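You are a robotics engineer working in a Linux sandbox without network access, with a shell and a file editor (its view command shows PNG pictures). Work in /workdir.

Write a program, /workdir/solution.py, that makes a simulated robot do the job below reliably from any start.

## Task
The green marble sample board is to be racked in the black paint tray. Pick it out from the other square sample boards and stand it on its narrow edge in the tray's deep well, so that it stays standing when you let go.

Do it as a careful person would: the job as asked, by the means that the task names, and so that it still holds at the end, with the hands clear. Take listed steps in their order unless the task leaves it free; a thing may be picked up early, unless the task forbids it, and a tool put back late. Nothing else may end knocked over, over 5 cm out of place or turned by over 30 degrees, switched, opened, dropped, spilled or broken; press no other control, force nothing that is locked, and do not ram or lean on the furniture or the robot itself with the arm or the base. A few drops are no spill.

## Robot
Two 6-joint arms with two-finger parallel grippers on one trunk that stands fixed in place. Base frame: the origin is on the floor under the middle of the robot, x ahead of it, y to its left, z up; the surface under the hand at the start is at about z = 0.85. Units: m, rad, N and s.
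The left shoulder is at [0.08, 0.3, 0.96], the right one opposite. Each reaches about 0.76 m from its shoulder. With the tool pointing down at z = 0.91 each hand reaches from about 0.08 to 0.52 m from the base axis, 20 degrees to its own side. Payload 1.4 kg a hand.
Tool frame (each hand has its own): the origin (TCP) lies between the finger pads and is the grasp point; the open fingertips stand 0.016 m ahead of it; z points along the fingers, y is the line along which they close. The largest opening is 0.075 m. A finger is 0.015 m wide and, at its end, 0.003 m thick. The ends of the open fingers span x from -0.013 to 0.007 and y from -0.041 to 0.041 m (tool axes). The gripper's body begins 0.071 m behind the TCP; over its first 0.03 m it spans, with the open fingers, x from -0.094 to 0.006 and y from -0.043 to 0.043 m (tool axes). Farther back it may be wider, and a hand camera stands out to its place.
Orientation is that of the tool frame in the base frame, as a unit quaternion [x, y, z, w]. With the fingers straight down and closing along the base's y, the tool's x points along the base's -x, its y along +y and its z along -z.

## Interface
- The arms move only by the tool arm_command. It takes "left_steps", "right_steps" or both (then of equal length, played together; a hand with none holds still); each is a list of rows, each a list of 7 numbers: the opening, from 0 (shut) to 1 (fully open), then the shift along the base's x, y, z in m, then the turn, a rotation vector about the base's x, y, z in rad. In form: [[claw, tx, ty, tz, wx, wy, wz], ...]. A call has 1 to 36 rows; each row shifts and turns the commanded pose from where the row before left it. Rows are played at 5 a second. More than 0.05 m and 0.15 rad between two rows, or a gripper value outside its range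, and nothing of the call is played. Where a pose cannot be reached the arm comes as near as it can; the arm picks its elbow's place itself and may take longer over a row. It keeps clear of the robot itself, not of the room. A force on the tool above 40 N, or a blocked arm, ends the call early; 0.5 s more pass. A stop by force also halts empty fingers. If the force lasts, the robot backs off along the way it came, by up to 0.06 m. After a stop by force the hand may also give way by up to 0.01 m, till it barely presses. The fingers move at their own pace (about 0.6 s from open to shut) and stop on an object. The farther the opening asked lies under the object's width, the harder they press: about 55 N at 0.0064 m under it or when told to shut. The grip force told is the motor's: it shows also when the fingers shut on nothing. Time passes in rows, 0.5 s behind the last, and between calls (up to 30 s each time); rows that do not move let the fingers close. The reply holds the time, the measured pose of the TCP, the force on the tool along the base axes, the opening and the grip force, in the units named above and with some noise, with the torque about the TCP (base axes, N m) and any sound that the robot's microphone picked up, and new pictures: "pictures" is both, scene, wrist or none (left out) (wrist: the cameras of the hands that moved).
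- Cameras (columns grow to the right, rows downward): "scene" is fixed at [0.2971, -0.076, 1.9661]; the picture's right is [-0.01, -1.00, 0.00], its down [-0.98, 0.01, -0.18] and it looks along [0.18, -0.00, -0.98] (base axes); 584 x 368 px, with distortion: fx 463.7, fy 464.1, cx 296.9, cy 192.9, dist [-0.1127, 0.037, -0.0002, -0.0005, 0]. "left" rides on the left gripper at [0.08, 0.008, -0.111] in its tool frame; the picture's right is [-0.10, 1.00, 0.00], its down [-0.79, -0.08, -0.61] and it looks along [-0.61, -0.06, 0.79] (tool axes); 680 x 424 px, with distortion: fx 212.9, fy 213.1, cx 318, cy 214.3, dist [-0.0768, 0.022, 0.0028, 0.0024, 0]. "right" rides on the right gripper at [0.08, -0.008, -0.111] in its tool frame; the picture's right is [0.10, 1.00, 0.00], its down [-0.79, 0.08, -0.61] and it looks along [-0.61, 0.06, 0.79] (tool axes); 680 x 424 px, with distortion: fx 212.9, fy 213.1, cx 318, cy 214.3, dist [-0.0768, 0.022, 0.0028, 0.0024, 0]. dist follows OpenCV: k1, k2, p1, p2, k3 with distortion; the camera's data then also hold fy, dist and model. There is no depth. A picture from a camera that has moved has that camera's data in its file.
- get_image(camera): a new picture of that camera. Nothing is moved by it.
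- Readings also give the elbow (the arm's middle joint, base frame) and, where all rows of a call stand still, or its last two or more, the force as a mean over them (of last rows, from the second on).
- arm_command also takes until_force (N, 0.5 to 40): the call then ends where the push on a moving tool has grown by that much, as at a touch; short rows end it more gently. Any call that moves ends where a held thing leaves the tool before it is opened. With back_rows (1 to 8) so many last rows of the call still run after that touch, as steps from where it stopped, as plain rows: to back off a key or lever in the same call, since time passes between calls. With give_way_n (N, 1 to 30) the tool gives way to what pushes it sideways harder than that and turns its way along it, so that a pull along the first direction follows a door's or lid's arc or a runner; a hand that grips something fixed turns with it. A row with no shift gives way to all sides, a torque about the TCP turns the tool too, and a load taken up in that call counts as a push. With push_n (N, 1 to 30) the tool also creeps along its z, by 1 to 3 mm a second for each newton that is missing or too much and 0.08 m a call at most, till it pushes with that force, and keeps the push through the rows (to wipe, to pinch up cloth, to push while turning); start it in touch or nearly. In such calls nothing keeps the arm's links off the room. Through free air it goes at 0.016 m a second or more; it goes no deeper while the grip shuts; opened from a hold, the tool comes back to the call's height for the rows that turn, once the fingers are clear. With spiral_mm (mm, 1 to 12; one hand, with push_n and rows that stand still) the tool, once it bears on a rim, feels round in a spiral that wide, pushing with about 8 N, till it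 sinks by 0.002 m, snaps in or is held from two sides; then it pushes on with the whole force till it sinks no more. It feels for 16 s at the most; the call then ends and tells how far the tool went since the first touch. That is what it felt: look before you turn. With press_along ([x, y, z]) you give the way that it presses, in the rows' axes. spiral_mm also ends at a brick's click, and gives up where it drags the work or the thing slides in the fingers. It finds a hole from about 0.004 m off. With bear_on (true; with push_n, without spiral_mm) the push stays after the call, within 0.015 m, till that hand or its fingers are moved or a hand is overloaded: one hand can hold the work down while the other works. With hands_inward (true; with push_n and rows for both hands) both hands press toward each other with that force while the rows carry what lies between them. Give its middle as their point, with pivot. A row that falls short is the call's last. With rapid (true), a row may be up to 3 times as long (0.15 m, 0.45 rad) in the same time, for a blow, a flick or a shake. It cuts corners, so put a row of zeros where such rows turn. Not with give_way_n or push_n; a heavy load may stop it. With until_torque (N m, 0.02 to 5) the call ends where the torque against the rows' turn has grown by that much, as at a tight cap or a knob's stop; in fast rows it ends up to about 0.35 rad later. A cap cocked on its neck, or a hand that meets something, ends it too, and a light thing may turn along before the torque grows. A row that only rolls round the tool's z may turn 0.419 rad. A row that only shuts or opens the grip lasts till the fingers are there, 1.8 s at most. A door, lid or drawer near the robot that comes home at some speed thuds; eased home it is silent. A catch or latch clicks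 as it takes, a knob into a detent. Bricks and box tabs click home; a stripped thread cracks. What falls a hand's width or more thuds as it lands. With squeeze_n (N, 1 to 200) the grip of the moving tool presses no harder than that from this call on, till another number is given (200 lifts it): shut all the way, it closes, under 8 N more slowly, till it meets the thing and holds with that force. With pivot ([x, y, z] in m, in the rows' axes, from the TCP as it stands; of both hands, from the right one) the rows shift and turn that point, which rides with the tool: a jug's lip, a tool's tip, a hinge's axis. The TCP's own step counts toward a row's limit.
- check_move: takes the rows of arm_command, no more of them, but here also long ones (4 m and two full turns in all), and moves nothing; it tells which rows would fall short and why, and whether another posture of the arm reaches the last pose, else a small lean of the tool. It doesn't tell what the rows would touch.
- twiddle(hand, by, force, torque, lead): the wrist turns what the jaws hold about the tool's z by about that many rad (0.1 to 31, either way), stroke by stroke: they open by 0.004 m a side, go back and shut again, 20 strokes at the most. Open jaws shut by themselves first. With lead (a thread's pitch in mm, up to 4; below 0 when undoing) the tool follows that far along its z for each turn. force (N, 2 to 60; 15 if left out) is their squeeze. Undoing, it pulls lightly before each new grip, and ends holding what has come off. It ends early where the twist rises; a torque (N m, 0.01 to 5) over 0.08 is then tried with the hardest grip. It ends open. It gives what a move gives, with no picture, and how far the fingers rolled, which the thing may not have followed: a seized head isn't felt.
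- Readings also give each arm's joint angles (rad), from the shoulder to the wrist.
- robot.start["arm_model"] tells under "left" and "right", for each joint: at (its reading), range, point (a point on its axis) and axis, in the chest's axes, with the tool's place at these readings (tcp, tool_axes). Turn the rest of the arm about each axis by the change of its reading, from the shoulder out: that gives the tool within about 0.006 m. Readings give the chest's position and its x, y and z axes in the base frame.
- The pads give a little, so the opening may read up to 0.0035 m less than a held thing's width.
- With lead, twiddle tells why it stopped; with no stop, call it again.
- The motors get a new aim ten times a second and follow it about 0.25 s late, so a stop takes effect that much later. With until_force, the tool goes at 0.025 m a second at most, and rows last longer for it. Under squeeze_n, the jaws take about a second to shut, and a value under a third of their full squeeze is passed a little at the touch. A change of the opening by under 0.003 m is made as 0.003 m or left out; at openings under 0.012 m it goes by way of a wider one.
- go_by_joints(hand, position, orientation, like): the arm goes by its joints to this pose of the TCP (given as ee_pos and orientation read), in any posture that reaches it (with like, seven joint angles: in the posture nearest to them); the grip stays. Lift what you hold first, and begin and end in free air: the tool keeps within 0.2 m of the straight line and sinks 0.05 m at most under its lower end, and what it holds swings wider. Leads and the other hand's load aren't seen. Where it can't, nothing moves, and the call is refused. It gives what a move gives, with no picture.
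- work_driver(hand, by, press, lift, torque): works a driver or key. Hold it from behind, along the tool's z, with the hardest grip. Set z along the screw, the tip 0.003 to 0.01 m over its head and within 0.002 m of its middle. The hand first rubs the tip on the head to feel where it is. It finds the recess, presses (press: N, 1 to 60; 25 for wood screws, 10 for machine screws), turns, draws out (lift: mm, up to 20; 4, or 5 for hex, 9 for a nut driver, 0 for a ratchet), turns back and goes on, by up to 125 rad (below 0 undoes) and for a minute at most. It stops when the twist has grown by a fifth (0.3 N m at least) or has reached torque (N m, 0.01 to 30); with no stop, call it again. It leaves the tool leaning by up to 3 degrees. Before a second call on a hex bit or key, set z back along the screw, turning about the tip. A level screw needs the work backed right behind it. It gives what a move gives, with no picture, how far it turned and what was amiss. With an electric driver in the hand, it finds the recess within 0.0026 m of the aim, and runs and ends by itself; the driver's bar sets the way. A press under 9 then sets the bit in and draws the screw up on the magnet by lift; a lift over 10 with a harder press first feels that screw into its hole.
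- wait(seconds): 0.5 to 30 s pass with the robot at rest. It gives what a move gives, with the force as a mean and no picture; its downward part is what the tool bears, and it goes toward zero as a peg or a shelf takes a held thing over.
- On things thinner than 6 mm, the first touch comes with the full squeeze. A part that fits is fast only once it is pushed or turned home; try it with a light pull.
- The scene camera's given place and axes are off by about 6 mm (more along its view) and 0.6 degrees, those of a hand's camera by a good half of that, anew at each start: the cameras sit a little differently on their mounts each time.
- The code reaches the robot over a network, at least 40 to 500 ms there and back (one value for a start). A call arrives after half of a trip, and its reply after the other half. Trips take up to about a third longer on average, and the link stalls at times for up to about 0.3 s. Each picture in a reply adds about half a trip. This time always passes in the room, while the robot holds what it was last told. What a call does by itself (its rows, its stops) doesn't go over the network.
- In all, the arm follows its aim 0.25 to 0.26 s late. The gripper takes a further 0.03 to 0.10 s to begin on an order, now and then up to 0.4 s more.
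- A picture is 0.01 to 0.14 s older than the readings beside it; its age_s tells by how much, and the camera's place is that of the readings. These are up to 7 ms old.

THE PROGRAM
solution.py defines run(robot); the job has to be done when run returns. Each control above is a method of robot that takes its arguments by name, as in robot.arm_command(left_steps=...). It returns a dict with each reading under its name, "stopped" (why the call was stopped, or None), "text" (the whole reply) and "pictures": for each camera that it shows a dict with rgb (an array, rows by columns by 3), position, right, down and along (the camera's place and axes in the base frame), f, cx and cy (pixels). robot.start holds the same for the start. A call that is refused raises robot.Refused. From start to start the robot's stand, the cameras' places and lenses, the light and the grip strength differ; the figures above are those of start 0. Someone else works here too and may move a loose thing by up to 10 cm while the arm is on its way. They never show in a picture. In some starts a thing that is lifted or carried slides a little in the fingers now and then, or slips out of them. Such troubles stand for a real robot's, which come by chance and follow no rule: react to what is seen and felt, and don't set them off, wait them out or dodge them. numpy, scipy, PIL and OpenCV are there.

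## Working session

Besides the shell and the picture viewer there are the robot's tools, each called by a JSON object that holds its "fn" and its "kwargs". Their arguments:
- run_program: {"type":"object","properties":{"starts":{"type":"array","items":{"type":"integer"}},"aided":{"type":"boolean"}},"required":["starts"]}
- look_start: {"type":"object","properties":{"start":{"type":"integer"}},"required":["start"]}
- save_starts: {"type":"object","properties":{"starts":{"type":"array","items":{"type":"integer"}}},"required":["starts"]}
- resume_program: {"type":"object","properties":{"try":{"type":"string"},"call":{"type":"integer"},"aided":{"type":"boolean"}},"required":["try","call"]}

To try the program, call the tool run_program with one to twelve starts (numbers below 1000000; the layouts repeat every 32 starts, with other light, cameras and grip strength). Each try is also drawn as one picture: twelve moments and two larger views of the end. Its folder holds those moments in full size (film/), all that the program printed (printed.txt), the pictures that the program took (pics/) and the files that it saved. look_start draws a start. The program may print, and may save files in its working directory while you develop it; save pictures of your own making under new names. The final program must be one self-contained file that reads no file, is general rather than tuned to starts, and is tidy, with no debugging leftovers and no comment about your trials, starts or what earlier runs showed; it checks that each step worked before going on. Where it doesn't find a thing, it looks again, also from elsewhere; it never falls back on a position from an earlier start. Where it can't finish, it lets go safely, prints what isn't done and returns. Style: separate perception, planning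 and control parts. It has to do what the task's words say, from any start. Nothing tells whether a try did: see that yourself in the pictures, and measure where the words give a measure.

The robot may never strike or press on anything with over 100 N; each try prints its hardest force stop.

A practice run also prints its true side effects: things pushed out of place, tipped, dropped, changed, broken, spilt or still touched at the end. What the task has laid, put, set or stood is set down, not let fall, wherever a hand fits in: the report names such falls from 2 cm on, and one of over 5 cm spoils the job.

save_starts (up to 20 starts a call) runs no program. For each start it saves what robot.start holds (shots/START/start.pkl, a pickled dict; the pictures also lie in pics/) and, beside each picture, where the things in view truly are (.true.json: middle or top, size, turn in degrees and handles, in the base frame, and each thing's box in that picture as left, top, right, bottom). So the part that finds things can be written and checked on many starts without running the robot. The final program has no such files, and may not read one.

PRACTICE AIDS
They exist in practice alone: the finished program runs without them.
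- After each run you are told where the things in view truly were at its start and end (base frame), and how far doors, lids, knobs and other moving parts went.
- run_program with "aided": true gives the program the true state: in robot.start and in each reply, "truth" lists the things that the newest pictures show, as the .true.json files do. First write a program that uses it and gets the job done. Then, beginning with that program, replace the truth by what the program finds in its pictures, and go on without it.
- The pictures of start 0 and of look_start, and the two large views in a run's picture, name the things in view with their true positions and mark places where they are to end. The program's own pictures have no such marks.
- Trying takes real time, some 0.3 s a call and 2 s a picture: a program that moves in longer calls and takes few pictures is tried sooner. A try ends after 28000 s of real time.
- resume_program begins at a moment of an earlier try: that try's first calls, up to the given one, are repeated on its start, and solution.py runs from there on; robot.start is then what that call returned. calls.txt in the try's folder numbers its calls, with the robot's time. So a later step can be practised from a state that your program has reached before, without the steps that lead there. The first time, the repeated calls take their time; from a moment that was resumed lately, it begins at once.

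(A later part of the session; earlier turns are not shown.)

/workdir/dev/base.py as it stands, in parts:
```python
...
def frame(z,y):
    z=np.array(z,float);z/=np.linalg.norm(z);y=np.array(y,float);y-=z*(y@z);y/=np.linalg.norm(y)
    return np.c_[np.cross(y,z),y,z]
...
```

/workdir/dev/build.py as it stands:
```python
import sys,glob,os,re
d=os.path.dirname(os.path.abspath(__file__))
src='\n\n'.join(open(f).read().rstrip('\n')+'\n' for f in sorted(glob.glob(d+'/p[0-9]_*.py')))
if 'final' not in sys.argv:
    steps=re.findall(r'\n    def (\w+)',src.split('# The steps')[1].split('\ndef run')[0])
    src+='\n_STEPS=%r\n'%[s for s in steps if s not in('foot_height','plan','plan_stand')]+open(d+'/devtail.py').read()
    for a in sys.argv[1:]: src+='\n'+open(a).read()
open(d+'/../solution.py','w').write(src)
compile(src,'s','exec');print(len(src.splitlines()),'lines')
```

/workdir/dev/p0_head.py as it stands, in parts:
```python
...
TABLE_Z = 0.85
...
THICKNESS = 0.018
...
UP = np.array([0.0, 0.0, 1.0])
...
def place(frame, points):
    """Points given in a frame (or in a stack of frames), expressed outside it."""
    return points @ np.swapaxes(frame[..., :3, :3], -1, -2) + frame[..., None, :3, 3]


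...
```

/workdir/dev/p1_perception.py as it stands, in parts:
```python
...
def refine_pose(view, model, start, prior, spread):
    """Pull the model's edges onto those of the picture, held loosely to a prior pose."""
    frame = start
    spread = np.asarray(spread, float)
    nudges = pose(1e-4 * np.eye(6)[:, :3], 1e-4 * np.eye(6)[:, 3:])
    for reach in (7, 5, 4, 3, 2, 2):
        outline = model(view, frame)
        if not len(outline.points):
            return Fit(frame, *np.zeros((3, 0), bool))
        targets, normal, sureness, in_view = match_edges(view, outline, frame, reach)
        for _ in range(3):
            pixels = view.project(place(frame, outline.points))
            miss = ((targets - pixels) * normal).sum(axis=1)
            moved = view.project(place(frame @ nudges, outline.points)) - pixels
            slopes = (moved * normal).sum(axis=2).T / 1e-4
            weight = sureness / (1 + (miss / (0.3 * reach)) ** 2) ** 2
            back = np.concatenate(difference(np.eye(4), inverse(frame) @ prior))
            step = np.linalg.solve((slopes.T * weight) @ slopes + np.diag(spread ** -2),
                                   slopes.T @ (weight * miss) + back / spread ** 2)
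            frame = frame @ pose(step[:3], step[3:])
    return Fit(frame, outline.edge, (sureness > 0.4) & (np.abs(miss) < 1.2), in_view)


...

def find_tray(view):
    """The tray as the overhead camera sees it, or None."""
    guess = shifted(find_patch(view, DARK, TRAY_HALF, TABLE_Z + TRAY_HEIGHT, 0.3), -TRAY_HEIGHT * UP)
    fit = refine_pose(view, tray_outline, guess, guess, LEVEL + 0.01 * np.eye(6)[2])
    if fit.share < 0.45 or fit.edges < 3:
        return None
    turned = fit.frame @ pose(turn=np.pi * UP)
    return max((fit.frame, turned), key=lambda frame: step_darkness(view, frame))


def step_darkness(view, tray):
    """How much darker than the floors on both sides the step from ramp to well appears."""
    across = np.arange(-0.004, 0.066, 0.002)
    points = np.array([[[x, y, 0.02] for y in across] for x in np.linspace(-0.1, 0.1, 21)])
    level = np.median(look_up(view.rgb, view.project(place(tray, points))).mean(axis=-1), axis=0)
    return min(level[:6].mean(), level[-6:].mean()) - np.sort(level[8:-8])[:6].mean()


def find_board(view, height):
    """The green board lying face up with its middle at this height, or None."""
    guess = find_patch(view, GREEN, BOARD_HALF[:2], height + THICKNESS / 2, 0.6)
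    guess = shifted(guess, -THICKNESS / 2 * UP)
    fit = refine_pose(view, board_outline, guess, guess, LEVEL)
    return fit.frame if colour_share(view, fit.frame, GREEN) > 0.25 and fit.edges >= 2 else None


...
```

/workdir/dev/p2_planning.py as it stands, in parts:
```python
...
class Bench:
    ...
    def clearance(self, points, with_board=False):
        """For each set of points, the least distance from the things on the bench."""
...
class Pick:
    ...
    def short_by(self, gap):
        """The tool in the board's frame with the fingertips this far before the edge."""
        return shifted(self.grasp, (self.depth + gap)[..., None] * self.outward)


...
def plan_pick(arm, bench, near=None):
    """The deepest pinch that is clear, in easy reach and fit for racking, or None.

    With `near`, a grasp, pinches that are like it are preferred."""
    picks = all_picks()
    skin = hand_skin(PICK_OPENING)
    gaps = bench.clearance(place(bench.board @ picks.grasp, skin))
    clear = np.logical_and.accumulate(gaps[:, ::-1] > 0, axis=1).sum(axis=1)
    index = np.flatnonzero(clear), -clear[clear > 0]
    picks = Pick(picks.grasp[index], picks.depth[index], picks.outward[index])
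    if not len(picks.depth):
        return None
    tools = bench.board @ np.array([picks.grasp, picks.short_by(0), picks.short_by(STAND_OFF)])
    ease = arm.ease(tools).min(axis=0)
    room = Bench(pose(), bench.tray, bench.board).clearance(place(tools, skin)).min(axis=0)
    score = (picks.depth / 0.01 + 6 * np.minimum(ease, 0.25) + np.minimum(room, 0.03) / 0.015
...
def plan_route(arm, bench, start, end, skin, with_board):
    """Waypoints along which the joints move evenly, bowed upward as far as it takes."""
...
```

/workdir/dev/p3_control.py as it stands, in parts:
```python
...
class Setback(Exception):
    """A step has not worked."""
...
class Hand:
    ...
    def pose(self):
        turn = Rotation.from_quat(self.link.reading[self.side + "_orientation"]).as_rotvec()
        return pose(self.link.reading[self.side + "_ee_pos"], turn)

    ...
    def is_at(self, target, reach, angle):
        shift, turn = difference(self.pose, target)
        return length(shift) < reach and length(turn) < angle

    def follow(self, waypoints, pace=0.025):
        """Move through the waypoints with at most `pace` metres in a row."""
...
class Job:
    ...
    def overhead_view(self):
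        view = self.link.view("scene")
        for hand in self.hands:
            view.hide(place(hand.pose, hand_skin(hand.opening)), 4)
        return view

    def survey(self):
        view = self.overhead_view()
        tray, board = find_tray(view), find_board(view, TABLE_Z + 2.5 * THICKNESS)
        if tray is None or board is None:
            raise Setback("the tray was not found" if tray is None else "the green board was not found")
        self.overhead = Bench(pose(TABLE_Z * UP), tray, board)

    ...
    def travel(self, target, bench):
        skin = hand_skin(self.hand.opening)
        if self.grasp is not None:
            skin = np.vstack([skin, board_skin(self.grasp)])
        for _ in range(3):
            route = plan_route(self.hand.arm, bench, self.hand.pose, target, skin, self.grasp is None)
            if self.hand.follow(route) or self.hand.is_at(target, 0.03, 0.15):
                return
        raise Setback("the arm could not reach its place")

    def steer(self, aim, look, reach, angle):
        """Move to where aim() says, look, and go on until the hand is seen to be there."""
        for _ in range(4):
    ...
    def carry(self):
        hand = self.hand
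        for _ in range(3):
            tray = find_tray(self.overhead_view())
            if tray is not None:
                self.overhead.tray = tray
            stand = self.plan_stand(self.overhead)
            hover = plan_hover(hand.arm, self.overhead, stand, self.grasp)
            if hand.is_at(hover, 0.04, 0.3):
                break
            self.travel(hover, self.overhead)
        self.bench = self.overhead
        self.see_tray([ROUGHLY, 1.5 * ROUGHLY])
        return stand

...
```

```bash
cd /workdir; cut -c1-230 runs/010_start4/log.txt
```

```text
      T green [0.46, 0.1, 0.895] -90.0 0 [0.886, 0.904]
      T paint [0.55, -0.3, 0.882] -90.0 0 [0.85, 0.915]
      T white [0.49, 0.1, 0.877] -75.0 0 [0.868, 0.886]
      T black [0.5, 0.1, 0.859] -90.0 0 [0.85, 0.868]
      T long [0.72, 0.4, 0.854] -90.0 0 [0.85, 0.859]
      T rough [0.63, 0.59, 0.859] -90.0 0 [0.85, 0.868]
== clear_view
  #1 t1.7 l n5 cmd[-20   0 100][0. 0. 0.] p[0.3775 0.2997 0.9793] w0.075 F[-2.1, -0.9, -2.8] 
  #2 t3.8 r n5 cmd[-20   0 100][0. 0. 0.] p[ 0.2826 -0.2993  0.9798] w0.075 F[1.9, -1.8, -1.0] 
== attempt
  #3 get_image {'camera': 'scene'}
    scene tray [ 548 -295  852]r[-0.   0.  -0.1]
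== choose_hand
  #4 t6.6 l n4 cmd[-98 120  10][0. 0. 0.] p[0.2796 0.4227 0.9936] w0.075 F[5.7, 1.0, 2.8] 
== approach
  #5 t8.0 r n1 cmd[0 0 0][0. 0. 0.] p[ 0.2828 -0.2997  0.98  ] w0.054 F[-1.6, -0.4, -2.1] 
    pick ('[-38 -43   9]r[-92.3  53.3 -42.4]', np.float64(0.044))
  #6 t16.8 r n31 cmd[ 54 360   4][-26.4 -70.4 107.8] p[0.338  0.0602 0.9923] w0.054 F[1.3, 1.0, 2.8] 
  #7 get_image {'camera': 'scene'}
    scene tray [ 547 -295  853]r[ 0.  -0.  -0.2]
  #8 get_image {'camera': 'right'}
    fit board s0.02 share0.99 n143 e8 moved[ 17  -8 -17]r[-2.8  1.2  0.2]
    board [475  96 878]r[-2.8  1.2  0.4] tips [[-121, -27, 130], [-137, -34, 79]] sup ['[ 31  -1 -18]r[ 0.   0.  13.7]', '[ 44   3 -36]r[ 0.  0. -0.]']
    pick ('[-47 -55   9]r[-92.3  53.3 -42.4]', np.float64(0.03499999999999999))
  #9 t22.6 r n7 cmd[ 16 -19 -80][ 0.3 -6.4 -0.3] p[0.3536 0.0431 0.9119] w0.054 F[-0.8, 0.9, 2.8] 
  #10 get_image {'camera': 'right'}
    fit board s0.006 share0.94 n153 e9 moved[4 4 0]r[-0.   0.2 -0.8]
    board [479 101 877]r[-2.9  1.4 -0.5] tips [[-109, -46, 51], [-119, -53, -1]] sup ['[ 29  -1 -18]r[-0.  -0.  15.4]', '[ 40   0 -36]r[-0.  -0.  -0.8]']
    pick ('[-47 -55   9]r[-92.3  53.3 -42.4]', np.float64(0.03499999999999999))
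== grip
  #11 t27.2 r n3 cmd[ 19   4 -21][ 0.3 -0.1 -0.7] p[0.3709 0.0439 0.8877] w0.054 F[-3.5, -4.0, 3.0] 
  #12 get_image {'camera': 'right'}
    fit board s0.006 share0.90 n137 e9 moved[-1  1  0]r[0.  0.4 0.2]
    board [478 102 878]r[-2.8  1.8 -0.2] tips [[-90, -45, 26], [-100, -52, -26]] sup 
  #13 t29.4 r n2 cmd[18  3  4][0.9 0.5 0.2] p[0.3888 0.0484 0.8928] w0.054 F[-1.5, -1.7, 0.2] 
  #14 get_image {'camera': 'right'}
    fit board s0.006 share0.93 n151 e9 moved[0 0 1]r[ 0.1 -0.1 -0.1]
    board [478 102 878]r[-2.8  1.7 -0.3] tips [[-72, -41, 32], [-83, -47, -20]] sup 
  #15 t32.8 r n8 cmd[43 -1 -2][-0.5  0.1 -0.1] p[0.4273 0.0479 0.8904] w0.054 F[-3.7, -2.4, 2.4] 
  #16 t34.0 r n1 cmd[4 0 1][ 0.  -0.4 -0.2] p[0.433  0.0472 0.89  ] w0.054 F[-2.7, -1.8, 4.1] 
      T green [0.464, 0.1, 0.895] -87.0 0 [0.886, 0.904]
      T white [0.494, 0.101, 0.877] -72.0 0 [0.868, 0.886]
  #17 get_image {'camera': 'right'}
    fit board s0.006 share0.86 n105 e7 moved[5 1 0]r[ 0.3 -0.1  2.4]
    board [483 103 878]r[-2.4  1.7  2.1] tips [[-35, -41, 31], [-46, -48, -22]] sup 
  #18 t36.5 r n2 cmd[0 0 0][0. 0. 0.] p[0.4391 0.0519 0.9078] w0.0177 F[-0.7, 0.1, 2.7] 
      T green [0.473, 0.105, 0.91] -86.0 10 [0.886, 0.935]
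      T white [0.498, 0.102, 0.877] -71.0 0 [0.868, 0.886]
== lift
  #19 t39.0 r n8 cmd[  0   0 110][0. 0. 0.] p[0.4302 0.0391 0.963 ] w0.0177 F[-0.7, -0.7, -6.4] 
      T green [0.463, 0.092, 0.951] -84.0 19 [0.908, 0.994]
  #20 get_image {'camera': 'right'}
    fit board s0.012 share0.91 n104 e7 moved[0 1 2]r[ 0.4 -0.2  0.9]
    grasp [-54 -54  -2]r[-80.3  49.5 -49.5] depth 0.0303 board [477  93 937]r[-13.8  17.    2.7]
== carry
  #21 get_image {'camera': 'scene'}
      T green [0.463, 0.092, 0.951] -84.0 19 [0.909, 0.994]
    scene tray [ 547 -295  853]r[ 0.  -0.  -0.2]
  #22 t45.0 r n20 cmd[  57 -236  119][ 60.9  51.7 -87.3] p[ 0.5108 -0.1366  1.1093] w0.0177 F[7.4, 4.6, 3.4]  right hand out of reach, approached as far as the arm can
      T green [0.569, -0.121, 1.101] -159.0 74 [1.009, 1.193]
  #23 t47.7 r n9 cmd[-24 -60 -27][ 17.1   4.3 -18.6] p[ 0.4868 -0.1957  1.0878] w0.0177 F[8.4, 3.7, 3.4] 
      T green [0.541, -0.194, 1.056] 178.0 90 [0.967, 1.145]
  #24 get_image {'camera': 'scene'}
    scene tray [ 547 -295  852]r[ -0.   -0.  179.8]
  #25 t51.3 r n8 cmd[   0 -193   -6][1.4 0.7 1.7] p[ 0.4857 -0.3889  1.0813] w0.0177 F[3.3, 0.2, -1.2] 
      T green [0.539, -0.393, 1.049] 178.0 92 [0.96, 1.138]
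  #26 get_image {'camera': 'scene'}
    scene tray [ 546 -295  855]r[ 0.  -0.  -0.2]
  #27 t55.3 r n10 cmd[  0 192   3][-2.1 -0.1  1.8] p[ 0.4865 -0.1985  1.0814] w0.0177 F[7.3, 1.8, 2.7] 
      T green [0.541, -0.195, 1.048] -178.0 90 [0.961, 1.136]
  #28 get_image {'camera': 'right'}
      T green [0.541, -0.196, 1.048] -179.0 90 [0.961, 1.136]
    fit board s0.012 share0.88 n100 e6 moved[ 3  2 -1]r[-0.5  0.1  0.4]
    grasp [-57 -56  -1]r[-79.6  49.9 -49.6] depth 0.0286 board [ 549 -199 1031]r[ 69.9  64.6 -63.4]
    fit tray_ s0.02 share1.00 n89 e3 moved[ -1 -11 -18]r[-0.9  3.3  0.6]
    tray [ 545 -306  837]r[-0.9  3.3  0.4] board in tray [ -7 104 196] tilts [-80.1   9.9   0.4] foot 0.1050
== lower
  #29 t58.5 r n6 cmd[ 13  -8 -57][ 0.2  9.9 -1.8] p[ 0.4976 -0.2051  1.0372] w0.0177 F[1.0, 1.0, -0.7] 
      T green [0.546, -0.202, 0.996] 180.0 90 [0.916, 1.075]
  #30 get_image {'camera': 'right'}
      T green [0.546, -0.202, 0.995] 180.0 90 [0.916, 1.075]
    fit board s0.012 share0.89 n102 e6 moved[ 0 -1 -1]r[0.1 0.1 0.1]
    grasp [-57 -55  -1]r[-79.6  49.9 -49.8] depth 0.0293 board [ 552 -207  979]r[ 68.1  69.2 -70.3]
    fit tray_ s0.006 share1.00 n91 e3 moved[ 1 -1  1]r[ 0.   0.1 -0.2]
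    tray [ 546 -307  838]r[-0.9  3.4  0.2] board in tray [ -2  98 143] tilts [-87.4   2.6   0.1] foot 0.0610
  #31 t61.5 r n5 cmd[  2  -3 -47][0.1 2.6 0.1] p[ 0.4995 -0.2084  0.9896] w0.0177 F[2.9, 0.7, -0.5] 
      T green [0.547, -0.206, 0.945] 180.0 90 [0.869, 1.022]
  #32 get_image {'camera': 'right'}
    fit board s0.012 share0.95 n108 e7 moved[0 0 0]r[ 0.1 -0.1 -0.1]
    grasp [-57 -56  -1]r[-79.8  49.8 -49.7] depth 0.0288 board [ 552 -210  929]r[ 67.3  71.  -72.2]
    fit tray_ s0.006 share1.00 n83 e3 moved[2 1 0]r[ 0.1 -0.   0. ]
    tray [ 548 -305  838]r[-0.7  3.4  0.3] board in tray [-1 94 93] tilts [-89.9   0.1   0. ] foot 0.0134
  #33 t65.0 r n8 cmd[ -1   1 -28][0.  0.1 0.5] p[ 0.4987 -0.2084  0.9736] w0.0177 F[4.1, 1.0, 5.2] 
      T green [0.546, -0.205, 0.93] 180.0 90 [0.854, 1.006]
  #34 get_image {'camera': 'right'}
    fit board s0.012 share0.93 n106 e6 moved[ 0 -1  0]r[ 0.  -0.2  0.8]
    grasp [-58 -54  -1]r[-79.6  50.5 -50.2] depth 0.0301 board [ 551 -210  914]r[ 68.2  70.  -70.6]
    fit tray_ s0.006 share1.00 n79 e3 moved[ 0  1 -1]r[0.1 0.1 0. ]
    tray [ 548 -305  837]r[-0.6  3.5  0.3] board in tray [-1 94 78] tilts [-88.    2.   -0.1] foot -0.0036
== release
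  #35 t70.5 r n9 cmd[0 0 0][0. 0. 0.] p[ 0.4982 -0.208   0.9737] w0.0747 F[-0.2, 0.2, 0.3] 
      T green [0.545, -0.205, 0.929] 180.0 90 [0.854, 1.004]
  #36 t73.2 r n9 cmd[ 3  3 99][ 0.  -5.1  0.3] p[ 0.5099 -0.2051  1.0708] w0.0747 F[-6.9, -3.4, -5.7] 
  #37 get_image {'camera': 'right'}
    fit board s0.006 share1.00 n89 e6 moved[ 3 -3  0]r[-0.1 -0.3 -0.7]
    board [ 549 -209  911]r[ 67.6  70.3 -71.2] tips [[-146, -33, 35], [-147, -33, -40]] sup 
```

View /workdir/runs/010_start4/film.png

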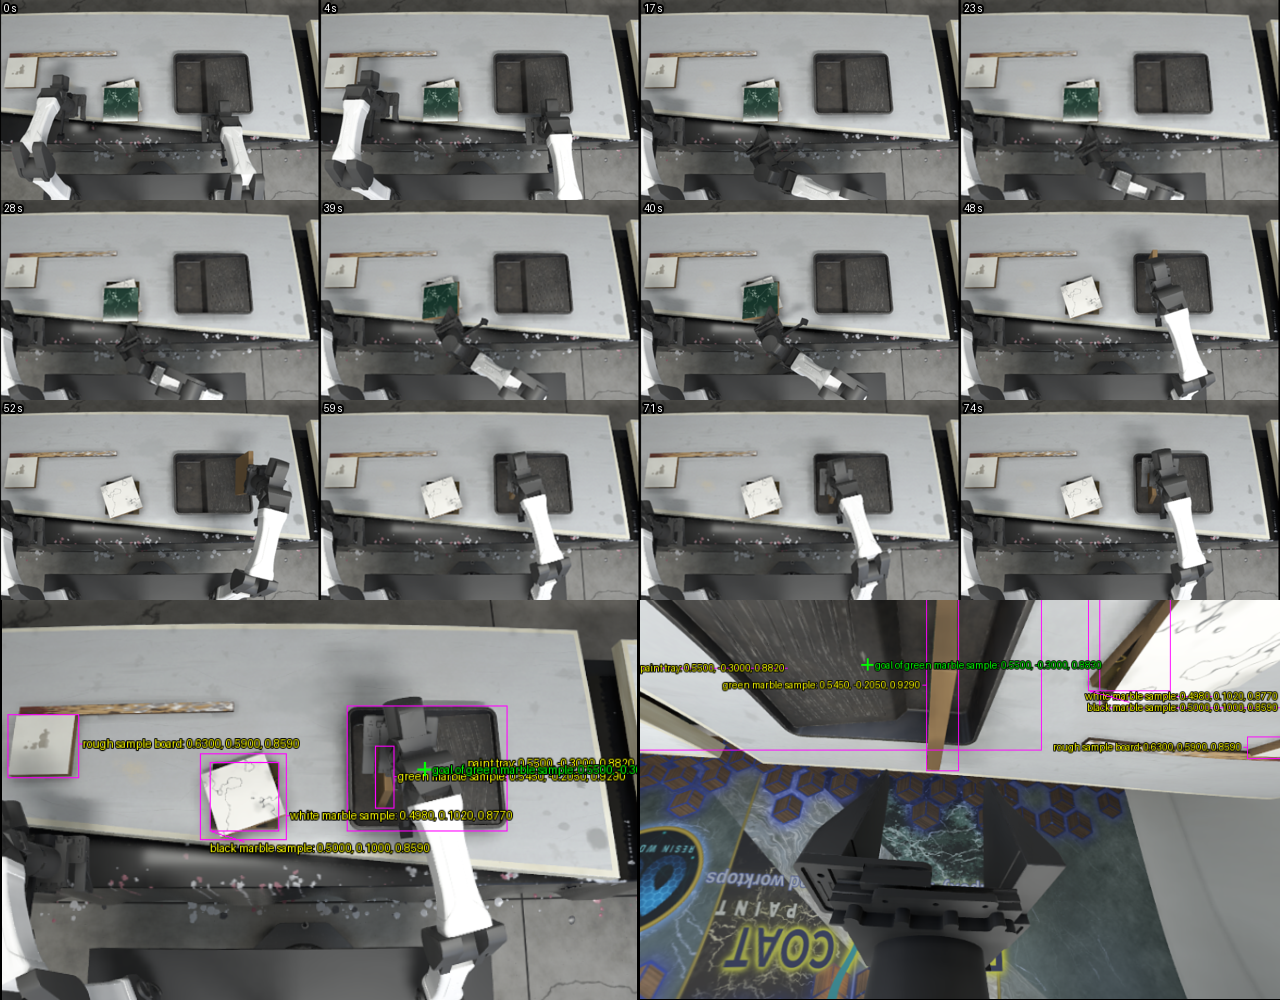

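```bash
cd /workdir/dev; python3 - <<'EOF'
s=open('p1_perception.py').read()
s=s.replace('''def find_tray(view):
    """The tray as the overhead camera sees it, or None."""''','''def find_tray(view, earlier=None):
    """The tray as the overhead camera sees it, or None.

    The well is taken to be at the same end as in an earlier pose, if one is given."""''')
s=s.replace('''    turned = fit.frame @ pose(turn=np.pi * UP)
    return max((fit.frame, turned), key=lambda frame: step_darkness(view, frame))''','''    both_ways = fit.frame, fit.frame @ pose(turn=np.pi * UP)
    if earlier is not None:
        return max(both_ways, key=lambda frame: frame[:3, 1] @ earlier[:3, 1])
    return max(both_ways, key=lambda frame: step_darkness(view, frame))''')
open('p1_perception.py','w').write(s)
s=open('p3_control.py').read()
s=s.replace("tray, board = find_tray(view), find_board(view, TABLE_Z + 2.5 * THICKNESS)","tray, board = find_tray(view, self.overhead and self.overhead.tray), find_board(view, TABLE_Z + 2.5 * THICKNESS)")
s=s.replace("tray = find_tray(self.overhead_view())","tray = find_tray(self.overhead_view(), self.overhead.tray)")
s=s.replace('''        for _ in range(3):
            route = plan_route(self.hand.arm, bench, self.hand.pose, target, skin, self.grasp is None)
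            if self.hand.follow(route) or self.hand.is_at(target, 0.03, 0.15):
                return
        raise Setback("the arm could not reach its place")''','''        route = plan_route(self.hand.arm, bench, self.hand.pose, target, skin, self.grasp is None)
        stride = len(route) if self.grasp is None else 5
        for first in range(0, len(route), stride):
            self.hand.follow(route[first:first + stride])
        self.hand.follow([target]) if not self.hand.is_at(target, 0.03, 0.15) else None
        if not self.hand.is_at(target, 0.03, 0.15):
            raise Setback("the arm could not reach its place")''')
open('p3_control.py','w').write(s)
s=open('p2_planning.py').read()
s=s.replace('''    gaps = bench.clearance(place(bench.board @ picks.grasp, skin))
''','''    gaps = bench.clearance(place(bench.board @ picks.short_by(-picks.depth - 0.003), skin))
''')
open('p2_planning.py','w').write(s)
EOF
cat > summ.py <<'EOF'
import sys,re,glob,json,numpy as np
def nat(s): return int(s.split('start')[-1])
for d in sorted(sum((glob.glob(f'/workdir/runs/{a}_start*') for a in sys.argv[1:]),[]),key=lambda d:(d.split('_')[0],nat(d))):
    L=open(d+'/log.txt').read().splitlines(); step='';T={};ev=[];dep=[];tips='';sh=[];last=''
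    for l in L:
        if l.startswith('=='): step=l[3:]
        elif l.startswith('  #'):
            last=l.split()[0]
            m=re.search(r'F\[.*?\] (.+)',l)
            if m and m.group(1).strip(): ev.append(f'{step}{last}:{m.group(1).strip()[:28]}')
        elif l.startswith('      T'):
            m=re.match(r'\s+T (\w+) (\[.*?\]) (\S+) (\S+)',l);n=m.group(1);p=np.array(json.loads(m.group(2)))
            if n in T and np.linalg.norm(p-T[n])>0.012 and (n!='green' or step in('approach','clear_view','choose_hand','attempt')): ev.append(f'{step}{last}:{n} moved {np.round((p-T[n])*1000).astype(int).tolist()} yaw{m.group(3)}')
            T[n]=p
        elif l.startswith('!!') or 'Error' in l: ev.append(f'{step}{last}:{l[:70]}')
        elif 'depth' in l: dep.append(int(float(l.split('depth ')[1].split()[0])*1000))
        elif l.startswith('    board') and step=='grip': tips=l.split('tips ')[1].split(' sup')[0].replace(' ','')
        elif l.startswith('    fit'): sh.append(float(l.split('share')[1].split()[0]))
    print(d.split('/')[-1],'tips',tips,'depth',dep,'minshare',min(sh or [0]),*ev,sep=' ' if len(ev)<2 else ' ')
EOF
python3 build.py
```

```text
1090 lines
```

{"fn": "run_program", "kwargs": {"starts": [0,1,2,3,5,6,7,8,9,10,11,12], "aided": true}}

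```text
start 0: the program ran to its end; ended at 41 s after 30 calls; force stops 0; side effects: sample green is still touched; picture: runs/011_start0/film.png
truly, at the start (base frame, m): green marble sample middle [0.51, 0.1, 0.895], turned -90.0 degrees; paint tray middle [0.6, -0.3, 0.882], turned -90.0 degrees; white marble sample middle [0.54, 0.1, 0.877], turned -75.0 degrees; black marble sample middle [0.55, 0.1, 0.859], turned -90.0 degrees; long stirring stick middle [0.77, 0.4, 0.854], turned -90.0 degrees; rough sample board middle [0.68, 0.59, 0.859], turned -90.0 degrees
truly, at the end (base frame, m): green marble sample middle [0.598, -0.211, 1.015], turned -179.0 degrees; paint tray middle [0.6, -0.3, 0.882], turned -90.0 degrees; white marble sample middle [0.54, 0.1, 0.877], turned -75.0 degrees; black marble sample middle [0.55, 0.1, 0.859], turned -90.0 degrees
Not done: the board was not seen in the fingers

start 1: the program ran to its end; ended at 54 s after 38 calls; force stops 0; side effects: none; picture: runs/011_start1/film.png
truly, at the start (base frame, m): green marble sample middle [0.41, 0.2, 0.895], turned -90.0 degrees; paint tray middle [0.5, -0.2, 0.882], turned -90.0 degrees; white marble sample middle [0.44, 0.2, 0.877], turned -75.0 degrees; black marble sample middle [0.45, 0.2, 0.859], turned -90.0 degrees; long stirring stick middle [0.67, 0.5, 0.854], turned -90.0 degrees; rough sample board middle [0.58, 0.69, 0.859], turned -90.0 degrees
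truly, at the end (base frame, m): green marble sample middle [0.502, -0.106, 0.929], turned 180.0 degrees; paint tray middle [0.5, -0.2, 0.882], turned -90.0 degrees; white marble sample middle [0.44, 0.2, 0.877], turned -75.0 degrees; black marble sample middle [0.45, 0.2, 0.859], turned -90.0 degrees; long stirring stick middle [0.67, 0.5, 0.854], turned -90.0 degrees; rough sample board middle [0.58, 0.69, 0.859], turned -90.0 degrees

start 2: the program ran to its end; ended at 65 s after 48 calls; force stops 0; side effects: none; picture: runs/011_start2/film.png
truly, at the start (base frame, m): green marble sample middle [0.46, 0.25, 0.895], turned -90.0 degrees; paint tray middle [0.55, -0.15, 0.882], turned -90.0 degrees; white marble sample middle [0.49, 0.25, 0.877], turned -75.0 degrees; black marble sample middle [0.5, 0.25, 0.859], turned -90.0 degrees
truly, at the end (base frame, m): green marble sample middle [0.546, -0.053, 0.929], turned -179.0 degrees; paint tray middle [0.551, -0.149, 0.882], turned -90.0 degrees; white marble sample middle [0.49, 0.25, 0.877], turned -75.0 degrees; black marble sample middle [0.5, 0.25, 0.859], turned -90.0 degrees

start 3: the program ran to its end; ended at 55 s after 40 calls; force stops 0; side effects: none; picture: runs/011_start3/film.png
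truly, at the start (base frame, m): green marble sample middle [0.46, 0.15, 0.895], turned -90.0 degrees; paint tray middle [0.55, -0.25, 0.882], turned -90.0 degrees; white marble sample middle [0.49, 0.15, 0.877], turned -75.0 degrees; black marble sample middle [0.5, 0.15, 0.859], turned -90.0 degrees; long stirring stick middle [0.72, 0.45, 0.854], turned -90.0 degrees; rough sample board middle [0.63, 0.64, 0.859], turned -90.0 degrees
truly, at the end (base frame, m): green marble sample middle [0.549, -0.151, 0.929], turned 180.0 degrees; paint tray middle [0.55, -0.25, 0.882], turned -90.0 degrees; white marble sample middle [0.495, 0.151, 0.877], turned -73.0 degrees; black marble sample middle [0.5, 0.15, 0.859], turned -90.0 degrees; rough sample board middle [0.63, 0.64, 0.859], turned -90.0 degrees

start 5: the program ran to its end; ended at 58 s after 38 calls; force stops 0; side effects: none; picture: runs/011_start5/film.png
truly, at the start (base frame, m): green marble sample middle [0.41, 0.1, 0.895], turned -90.0 degrees; paint tray middle [0.5, -0.3, 0.882], turned -90.0 degrees; white marble sample middle [0.44, 0.1, 0.877], turned -75.0 degrees; black marble sample middle [0.45, 0.1, 0.859], turned -90.0 degrees; long stirring stick middle [0.67, 0.4, 0.854], turned -90.0 degrees; rough sample board middle [0.58, 0.59, 0.859], turned -90.0 degrees
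truly, at the end (base frame, m): green marble sample middle [0.489, -0.206, 0.929], turned 180.0 degrees; paint tray middle [0.5, -0.3, 0.882], turned -90.0 degrees; white marble sample middle [0.446, 0.102, 0.877], turned -72.0 degrees; black marble sample middle [0.45, 0.1, 0.859], turned -90.0 degrees; rough sample board middle [0.58, 0.59, 0.859], turned -90.0 degrees; long stirring stick middle [0.67, 0.4, 0.854], turned -90.0 degrees

start 6: the program ran to its end; ended at 62 s after 48 calls; force stops 0; side effects: none; picture: runs/011_start6/film.png
truly, at the start (base frame, m): green marble sample middle [0.41, 0.15, 0.895], turned -90.0 degrees; paint tray middle [0.5, -0.25, 0.882], turned -90.0 degrees; white marble sample middle [0.44, 0.15, 0.877], turned -75.0 degrees; black marble sample middle [0.45, 0.15, 0.859], turned -90.0 degrees; long stirring stick middle [0.67, 0.45, 0.854], turned -90.0 degrees; rough sample board middle [0.58, 0.64, 0.859], turned -90.0 degrees
truly, at the end (base frame, m): green marble sample middle [0.507, -0.148, 0.929], turned -180.0 degrees; paint tray middle [0.5, -0.25, 0.882], turned -90.0 degrees; white marble sample middle [0.44, 0.15, 0.877], turned -75.0 degrees; black marble sample middle [0.45, 0.15, 0.859], turned -90.0 degrees; rough sample board middle [0.58, 0.64, 0.859], turned -90.0 degrees; long stirring stick middle [0.67, 0.45, 0.854], turned -90.0 degrees

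start 7: the program ran to its end; ended at 58 s after 38 calls; force stops 0; side effects: none; picture: runs/011_start7/film.png
truly, at the start (base frame, m): green marble sample middle [0.51, 0.1, 0.895], turned -90.0 degrees; paint tray middle [0.6, -0.3, 0.882], turned -90.0 degrees; white marble sample middle [0.54, 0.1, 0.877], turned -75.0 degrees; black marble sample middle [0.55, 0.1, 0.859], turned -90.0 degrees; long stirring stick middle [0.77, 0.4, 0.854], turned -90.0 degrees; rough sample board middle [0.68, 0.59, 0.859], turned -90.0 degrees
truly, at the end (base frame, m): green marble sample middle [0.595, -0.205, 0.929], turned 180.0 degrees; paint tray middle [0.6, -0.3, 0.882], turned -90.0 degrees; white marble sample middle [0.542, 0.101, 0.877], turned -74.0 degrees; black marble sample middle [0.55, 0.1, 0.859], turned -90.0 degrees

start 8: the program ran to its end; ended at 70 s after 37 calls; force stops 0; side effects: none; picture: runs/011_start8/film.png
truly, at the start (base frame, m): green marble sample middle [0.41, 0.2, 0.895], turned -90.0 degrees; paint tray middle [0.5, -0.2, 0.882], turned -90.0 degrees; white marble sample middle [0.44, 0.2, 0.877], turned -75.0 degrees; black marble sample middle [0.45, 0.2, 0.859], turned -90.0 degrees; long stirring stick middle [0.67, 0.5, 0.854], turned -90.0 degrees; rough sample board middle [0.58, 0.69, 0.859], turned -90.0 degrees
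truly, at the end (base frame, m): green marble sample middle [0.476, -0.104, 0.929], turned -180.0 degrees; paint tray middle [0.5, -0.2, 0.882], turned -90.0 degrees; white marble sample middle [0.44, 0.2, 0.877], turned -75.0 degrees; black marble sample middle [0.45, 0.2, 0.859], turned -90.0 degrees; long stirring stick middle [0.67, 0.5, 0.854], turned -90.0 degrees; rough sample board middle [0.58, 0.69, 0.859], turned -90.0 degrees

start 9: the program ran to its end; ended at 37 s after 24 calls; force stops 0; side effects: sample green on the floor; picture: runs/011_start9/film.png
truly, at the start (base frame, m): green marble sample middle [0.46, 0.25, 0.895], turned -90.0 degrees; paint tray middle [0.55, -0.15, 0.882], turned -90.0 degrees; white marble sample middle [0.49, 0.25, 0.877], turned -75.0 degrees; black marble sample middle [0.5, 0.25, 0.859], turned -90.0 degrees
truly, at the end (base frame, m): green marble sample middle [0.344, 0.092, 0.847], turned 82.0 degrees; paint tray middle [0.548, -0.162, 0.882], turned -87.0 degrees; white marble sample middle [0.49, 0.25, 0.877], turned -75.0 degrees; black marble sample middle [0.5, 0.25, 0.859], turned -90.0 degrees
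Not done: a move was stopped (stopped in row 5 (right hand): the held thing left the tool; the commanded pose is now the measured one)

start 10: the program ran to its end; ended at 78 s after 41 calls; force stops 0; side effects: none; picture: runs/011_start10/film.png
truly, at the start (base frame, m): green marble sample middle [0.46, 0.15, 0.895], turned -90.0 degrees; paint tray middle [0.55, -0.25, 0.882], turned -90.0 degrees; white marble sample middle [0.49, 0.15, 0.877], turned -75.0 degrees; black marble sample middle [0.5, 0.15, 0.859], turned -90.0 degrees; long stirring stick middle [0.72, 0.45, 0.854], turned -90.0 degrees; rough sample board middle [0.63, 0.64, 0.859], turned -90.0 degrees
truly, at the end (base frame, m): green marble sample middle [0.552, -0.152, 0.929], turned -180.0 degrees; paint tray middle [0.55, -0.25, 0.882], turned -90.0 degrees; white marble sample middle [0.494, 0.151, 0.877], turned -73.0 degrees; black marble sample middle [0.5, 0.15, 0.859], turned -90.0 degrees; rough sample board middle [0.63, 0.64, 0.859], turned -90.0 degrees

start 11: the program ran to its end; ended at 56 s after 36 calls; force stops 0; side effects: none; picture: runs/011_start11/film.png
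truly, at the start (base frame, m): green marble sample middle [0.46, 0.1, 0.895], turned -90.0 degrees; paint tray middle [0.55, -0.3, 0.882], turned -90.0 degrees; white marble sample middle [0.49, 0.1, 0.877], turned -75.0 degrees; black marble sample middle [0.5, 0.1, 0.859], turned -90.0 degrees; long stirring stick middle [0.72, 0.4, 0.854], turned -90.0 degrees; rough sample board middle [0.63, 0.59, 0.859], turned -90.0 degrees
truly, at the end (base frame, m): green marble sample middle [0.55, -0.205, 0.929], turned 180.0 degrees; paint tray middle [0.551, -0.3, 0.882], turned -90.0 degrees; white marble sample middle [0.492, 0.1, 0.877], turned -74.0 degrees; black marble sample middle [0.5, 0.1, 0.859], turned -90.0 degrees; rough sample board middle [0.63, 0.59, 0.859], turned -90.0 degrees

start 12: the program ran to its end; ended at 64 s after 40 calls; force stops 0; side effects: none; picture: runs/011_start12/film.png
truly, at the start (base frame, m): green marble sample middle [0.41, 0.1, 0.895], turned -90.0 degrees; paint tray middle [0.5, -0.3, 0.882], turned -90.0 degrees; white marble sample middle [0.44, 0.1, 0.877], turned -75.0 degrees; black marble sample middle [0.45, 0.1, 0.859], turned -90.0 degrees; long stirring stick middle [0.67, 0.4, 0.854], turned -90.0 degrees; rough sample board middle [0.58, 0.59, 0.859], turned -90.0 degrees
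truly, at the end (base frame, m): green marble sample middle [0.499, -0.203, 0.929], turned 180.0 degrees; paint tray middle [0.5, -0.3, 0.882], turned -90.0 degrees; white marble sample middle [0.441, 0.1, 0.877], turned -75.0 degrees; rough sample board middle [0.58, 0.59, 0.859], turned -90.0 degrees; black marble sample middle [0.45, 0.1, 0.859], turned -90.0 degrees; long stirring stick middle [0.67, 0.4, 0.854], turned -90.0 degrees
```

```bash
cd /workdir; python3 dev/summ.py 011
```

```text
011_start0 tips [[-33,-42,32],[-44,-48,-21]] depth [30] minshare 0.45 carry#26:right hand out of reach, app carry#30:!! setback the board was not seen in the fingers
011_start1 tips [[-33,-45,33],[-44,-51,-20]] depth [27, 27, 27, 27, 27] minshare 0.85
011_start2 tips [[-30,-44,33],[-41,-50,-20]] depth [28, 26, 26, 26, 26, 26, 27] minshare 0.82 carry#26:right hand out of reach, app carry#27:right hand out of reach, app
011_start3 tips [[-35,-40,29],[-45,-47,-23]] depth [31, 32, 31, 31, 31] minshare 0.82
011_start5 tips [[-35,-44,34],[-46,-47,-18]] depth [29, 29, 28, 28, 28] minshare 0.62
011_start6 tips [[-29,-43,33],[-41,-46,-20]] depth [30, 26, 26, 29, 26, 29, 29, 30] minshare 0.72
011_start7 tips [[-33,-43,31],[-44,-50,-21]] depth [26, 26, 25, 26, 24] minshare 0.81
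011_start8 tips [[-32,-44,30],[-44,-48,-23]] depth [27, 24, 26, 26, 26] minshare 0.7
011_start9 tips [[-32,-44,31],[-43,-51,-22]] depth [29] minshare 0.83 carry#24:stopped in row 5 (right hand carry#24:paint moved [-2, -12, 0] yaw-87.0 carry#24:!! setback a move was stopped (stopped in row 5 (right hand): the held
011_start10 tips [[-33,-44,33],[-43,-50,-19]] depth [30, 31, 31, 31, 31] minshare 0.81
011_start11 tips [[-34,-45,33],[-44,-51,-20]] depth [31, 26, 26, 26, 26] minshare 0.66 release#34:right hand out of reach, app
011_start12 tips [[-29,-45,32],[-40,-49,-21]] depth [28, 29, 28, 29, 29] minshare 0.75
```

```bash
cd /workdir; sed -n '/== lift/,$p' runs/011_start9/log.txt | cut -c1-200; sed -n '/== lift/,$p' runs/011_start0/log.txt | cut -c1-200; ls runs/011_start0/pics | tail -4
```

```text
== lift
  #20 t31.8 r n8 cmd[  0   0 110][0. 0. 0.] p[0.4147 0.1866 0.9556] w0.0177 F[-0.2, -0.6, -5.7] 
      T green [0.456, 0.244, 0.934] -87.0 20 [0.89, 0.978]
  #21 get_image {'camera': 'right'}
    fit board s0.012 share0.94 n107 e7 moved[1 0 1]r[ 0.2 -0.3  2.3]
    grasp [-52 -56   0]r[-80.6  48.4 -48.3] depth 0.0291 board [462 241 930]r[-11.4  17.3   1.1]
== carry
  #22 get_image {'camera': 'scene'}
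    scene tray [ 551 -151  850]r[ 0.  -0.  -0.2]
  #23 t34.3 r n6 cmd[ 47 -43  74][ 14.3  15.5 -14.8] p[0.4598 0.1481 1.0469] w0.0177 F[-2.4, -4.2, -5.0] 
      T green [0.509, 0.2, 1.027] -102.0 30 [0.979, 1.074]
  #24 t36.7 r n5 cmd[ 27 -61  20][ 14.3  15.2 -16.3] p[0.4908 0.093  1.0893] w0.0 F[-1.6, -0.8, -1.7] stopped in row 5 (right hand): the held thing left the tool; the commanded pose is now the measure
      T green [0.352, 0.092, 0.863] 94.0 124 [0.773, 0.952]
      T paint [0.548, -0.162, 0.882] -87.0 0 [0.85, 0.915]
!! setback a move was stopped (stopped in row 5 (right hand): the held thing left the tool; the commanded pose is now the measured one)
== lift
  #21 t32.4 r n8 cmd[  0   0 110][0. 0. 0.] p[0.4481 0.0401 0.9747] w0.0176 F[1.6, 1.4, -7.1] 
      T green [0.501, 0.092, 0.936] -87.0 21 [0.89, 0.982]
  #22 get_image {'camera': 'right'}
    fit board s0.012 share0.90 n103 e7 moved[-1  1 -2]r[ 0.1 -0.4  1.5]
    grasp [-52 -55   3]r[-80.8  48.  -47.6] depth 0.0305 board [495  94 950]r[-8.8 16.2  1.1]
== carry
  #23 get_image {'camera': 'scene'}
    scene tray [ 610 -302  855]r[-0.   0.   0.2]
  #24 t35.0 r n6 cmd[ 72 -33  69][ 12.9  15.5 -14.9] p[0.5183 0.0102 1.0569] w0.0176 F[-2.4, -0.8, -3.8] 
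      T green [0.581, 0.051, 1.016] -106.0 32 [0.966, 1.066]
  #25 t36.6 r n5 cmd[ 47 -61  22][ 14.   15.4 -15.9] p[ 0.5635 -0.0495  1.0822] w0.0176 F[-5.9, -3.6, -7.8] 
      T green [0.628, -0.024, 1.033] -127.0 51 [0.966, 1.099]
  #26 t38.2 r n5 cmd[ 14 -73  19][ 14.9  11.9 -18.8] p[ 0.5786 -0.114   1.111 ] w0.0176 F[-8.3, -3.7, -7.7]  right hand out of reach, approached as far as the arm can
      T green [0.637, -0.102, 1.035] -147.0 67 [0.96, 1.11]
  #27 t40.0 r n6 cmd[-16 -80  -7][ 17.1   9.8 -24. ] p[ 0.5646 -0.1926  1.0879] w0.0176 F[2.9, 0.4, -2.9] 
      T green [0.615, -0.193, 1.019] -174.0 85 [0.939, 1.099]
  #28 t40.8 r n1 cmd[-15 -17  -6][ 3.9  3.  -4.2] p[ 0.5472 -0.2109  1.0809] w0.0176 F[11.2, 3.5, 3.0] 
      T green [0.599, -0.211, 1.021] -178.0 89 [0.939, 1.104]
  #29 get_image {'camera': 'scene'}
      T green [0.6, -0.211, 1.023] -178.0 89 [0.941, 1.105]
    scene tray [ 603 -302  855]r[-0.  -0.   0.3]
  #30 get_image {'camera': 'right'}
      T green [0.598, -0.211, 1.015] -178.0 89 [0.931, 1.098]
    fit board s0.012 share0.45 n60 e4 moved[10 -6 -2]r[  0.4  -0.1 -10.9]
    fit board s0.024 share0.45 n60 e4 moved[10 -6 -2]r[  0.4  -0.1 -11.3]
!! setback the board was not seen in the fingers
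034_scene.json
034_scene.png
035_right.json
035_right.png
```

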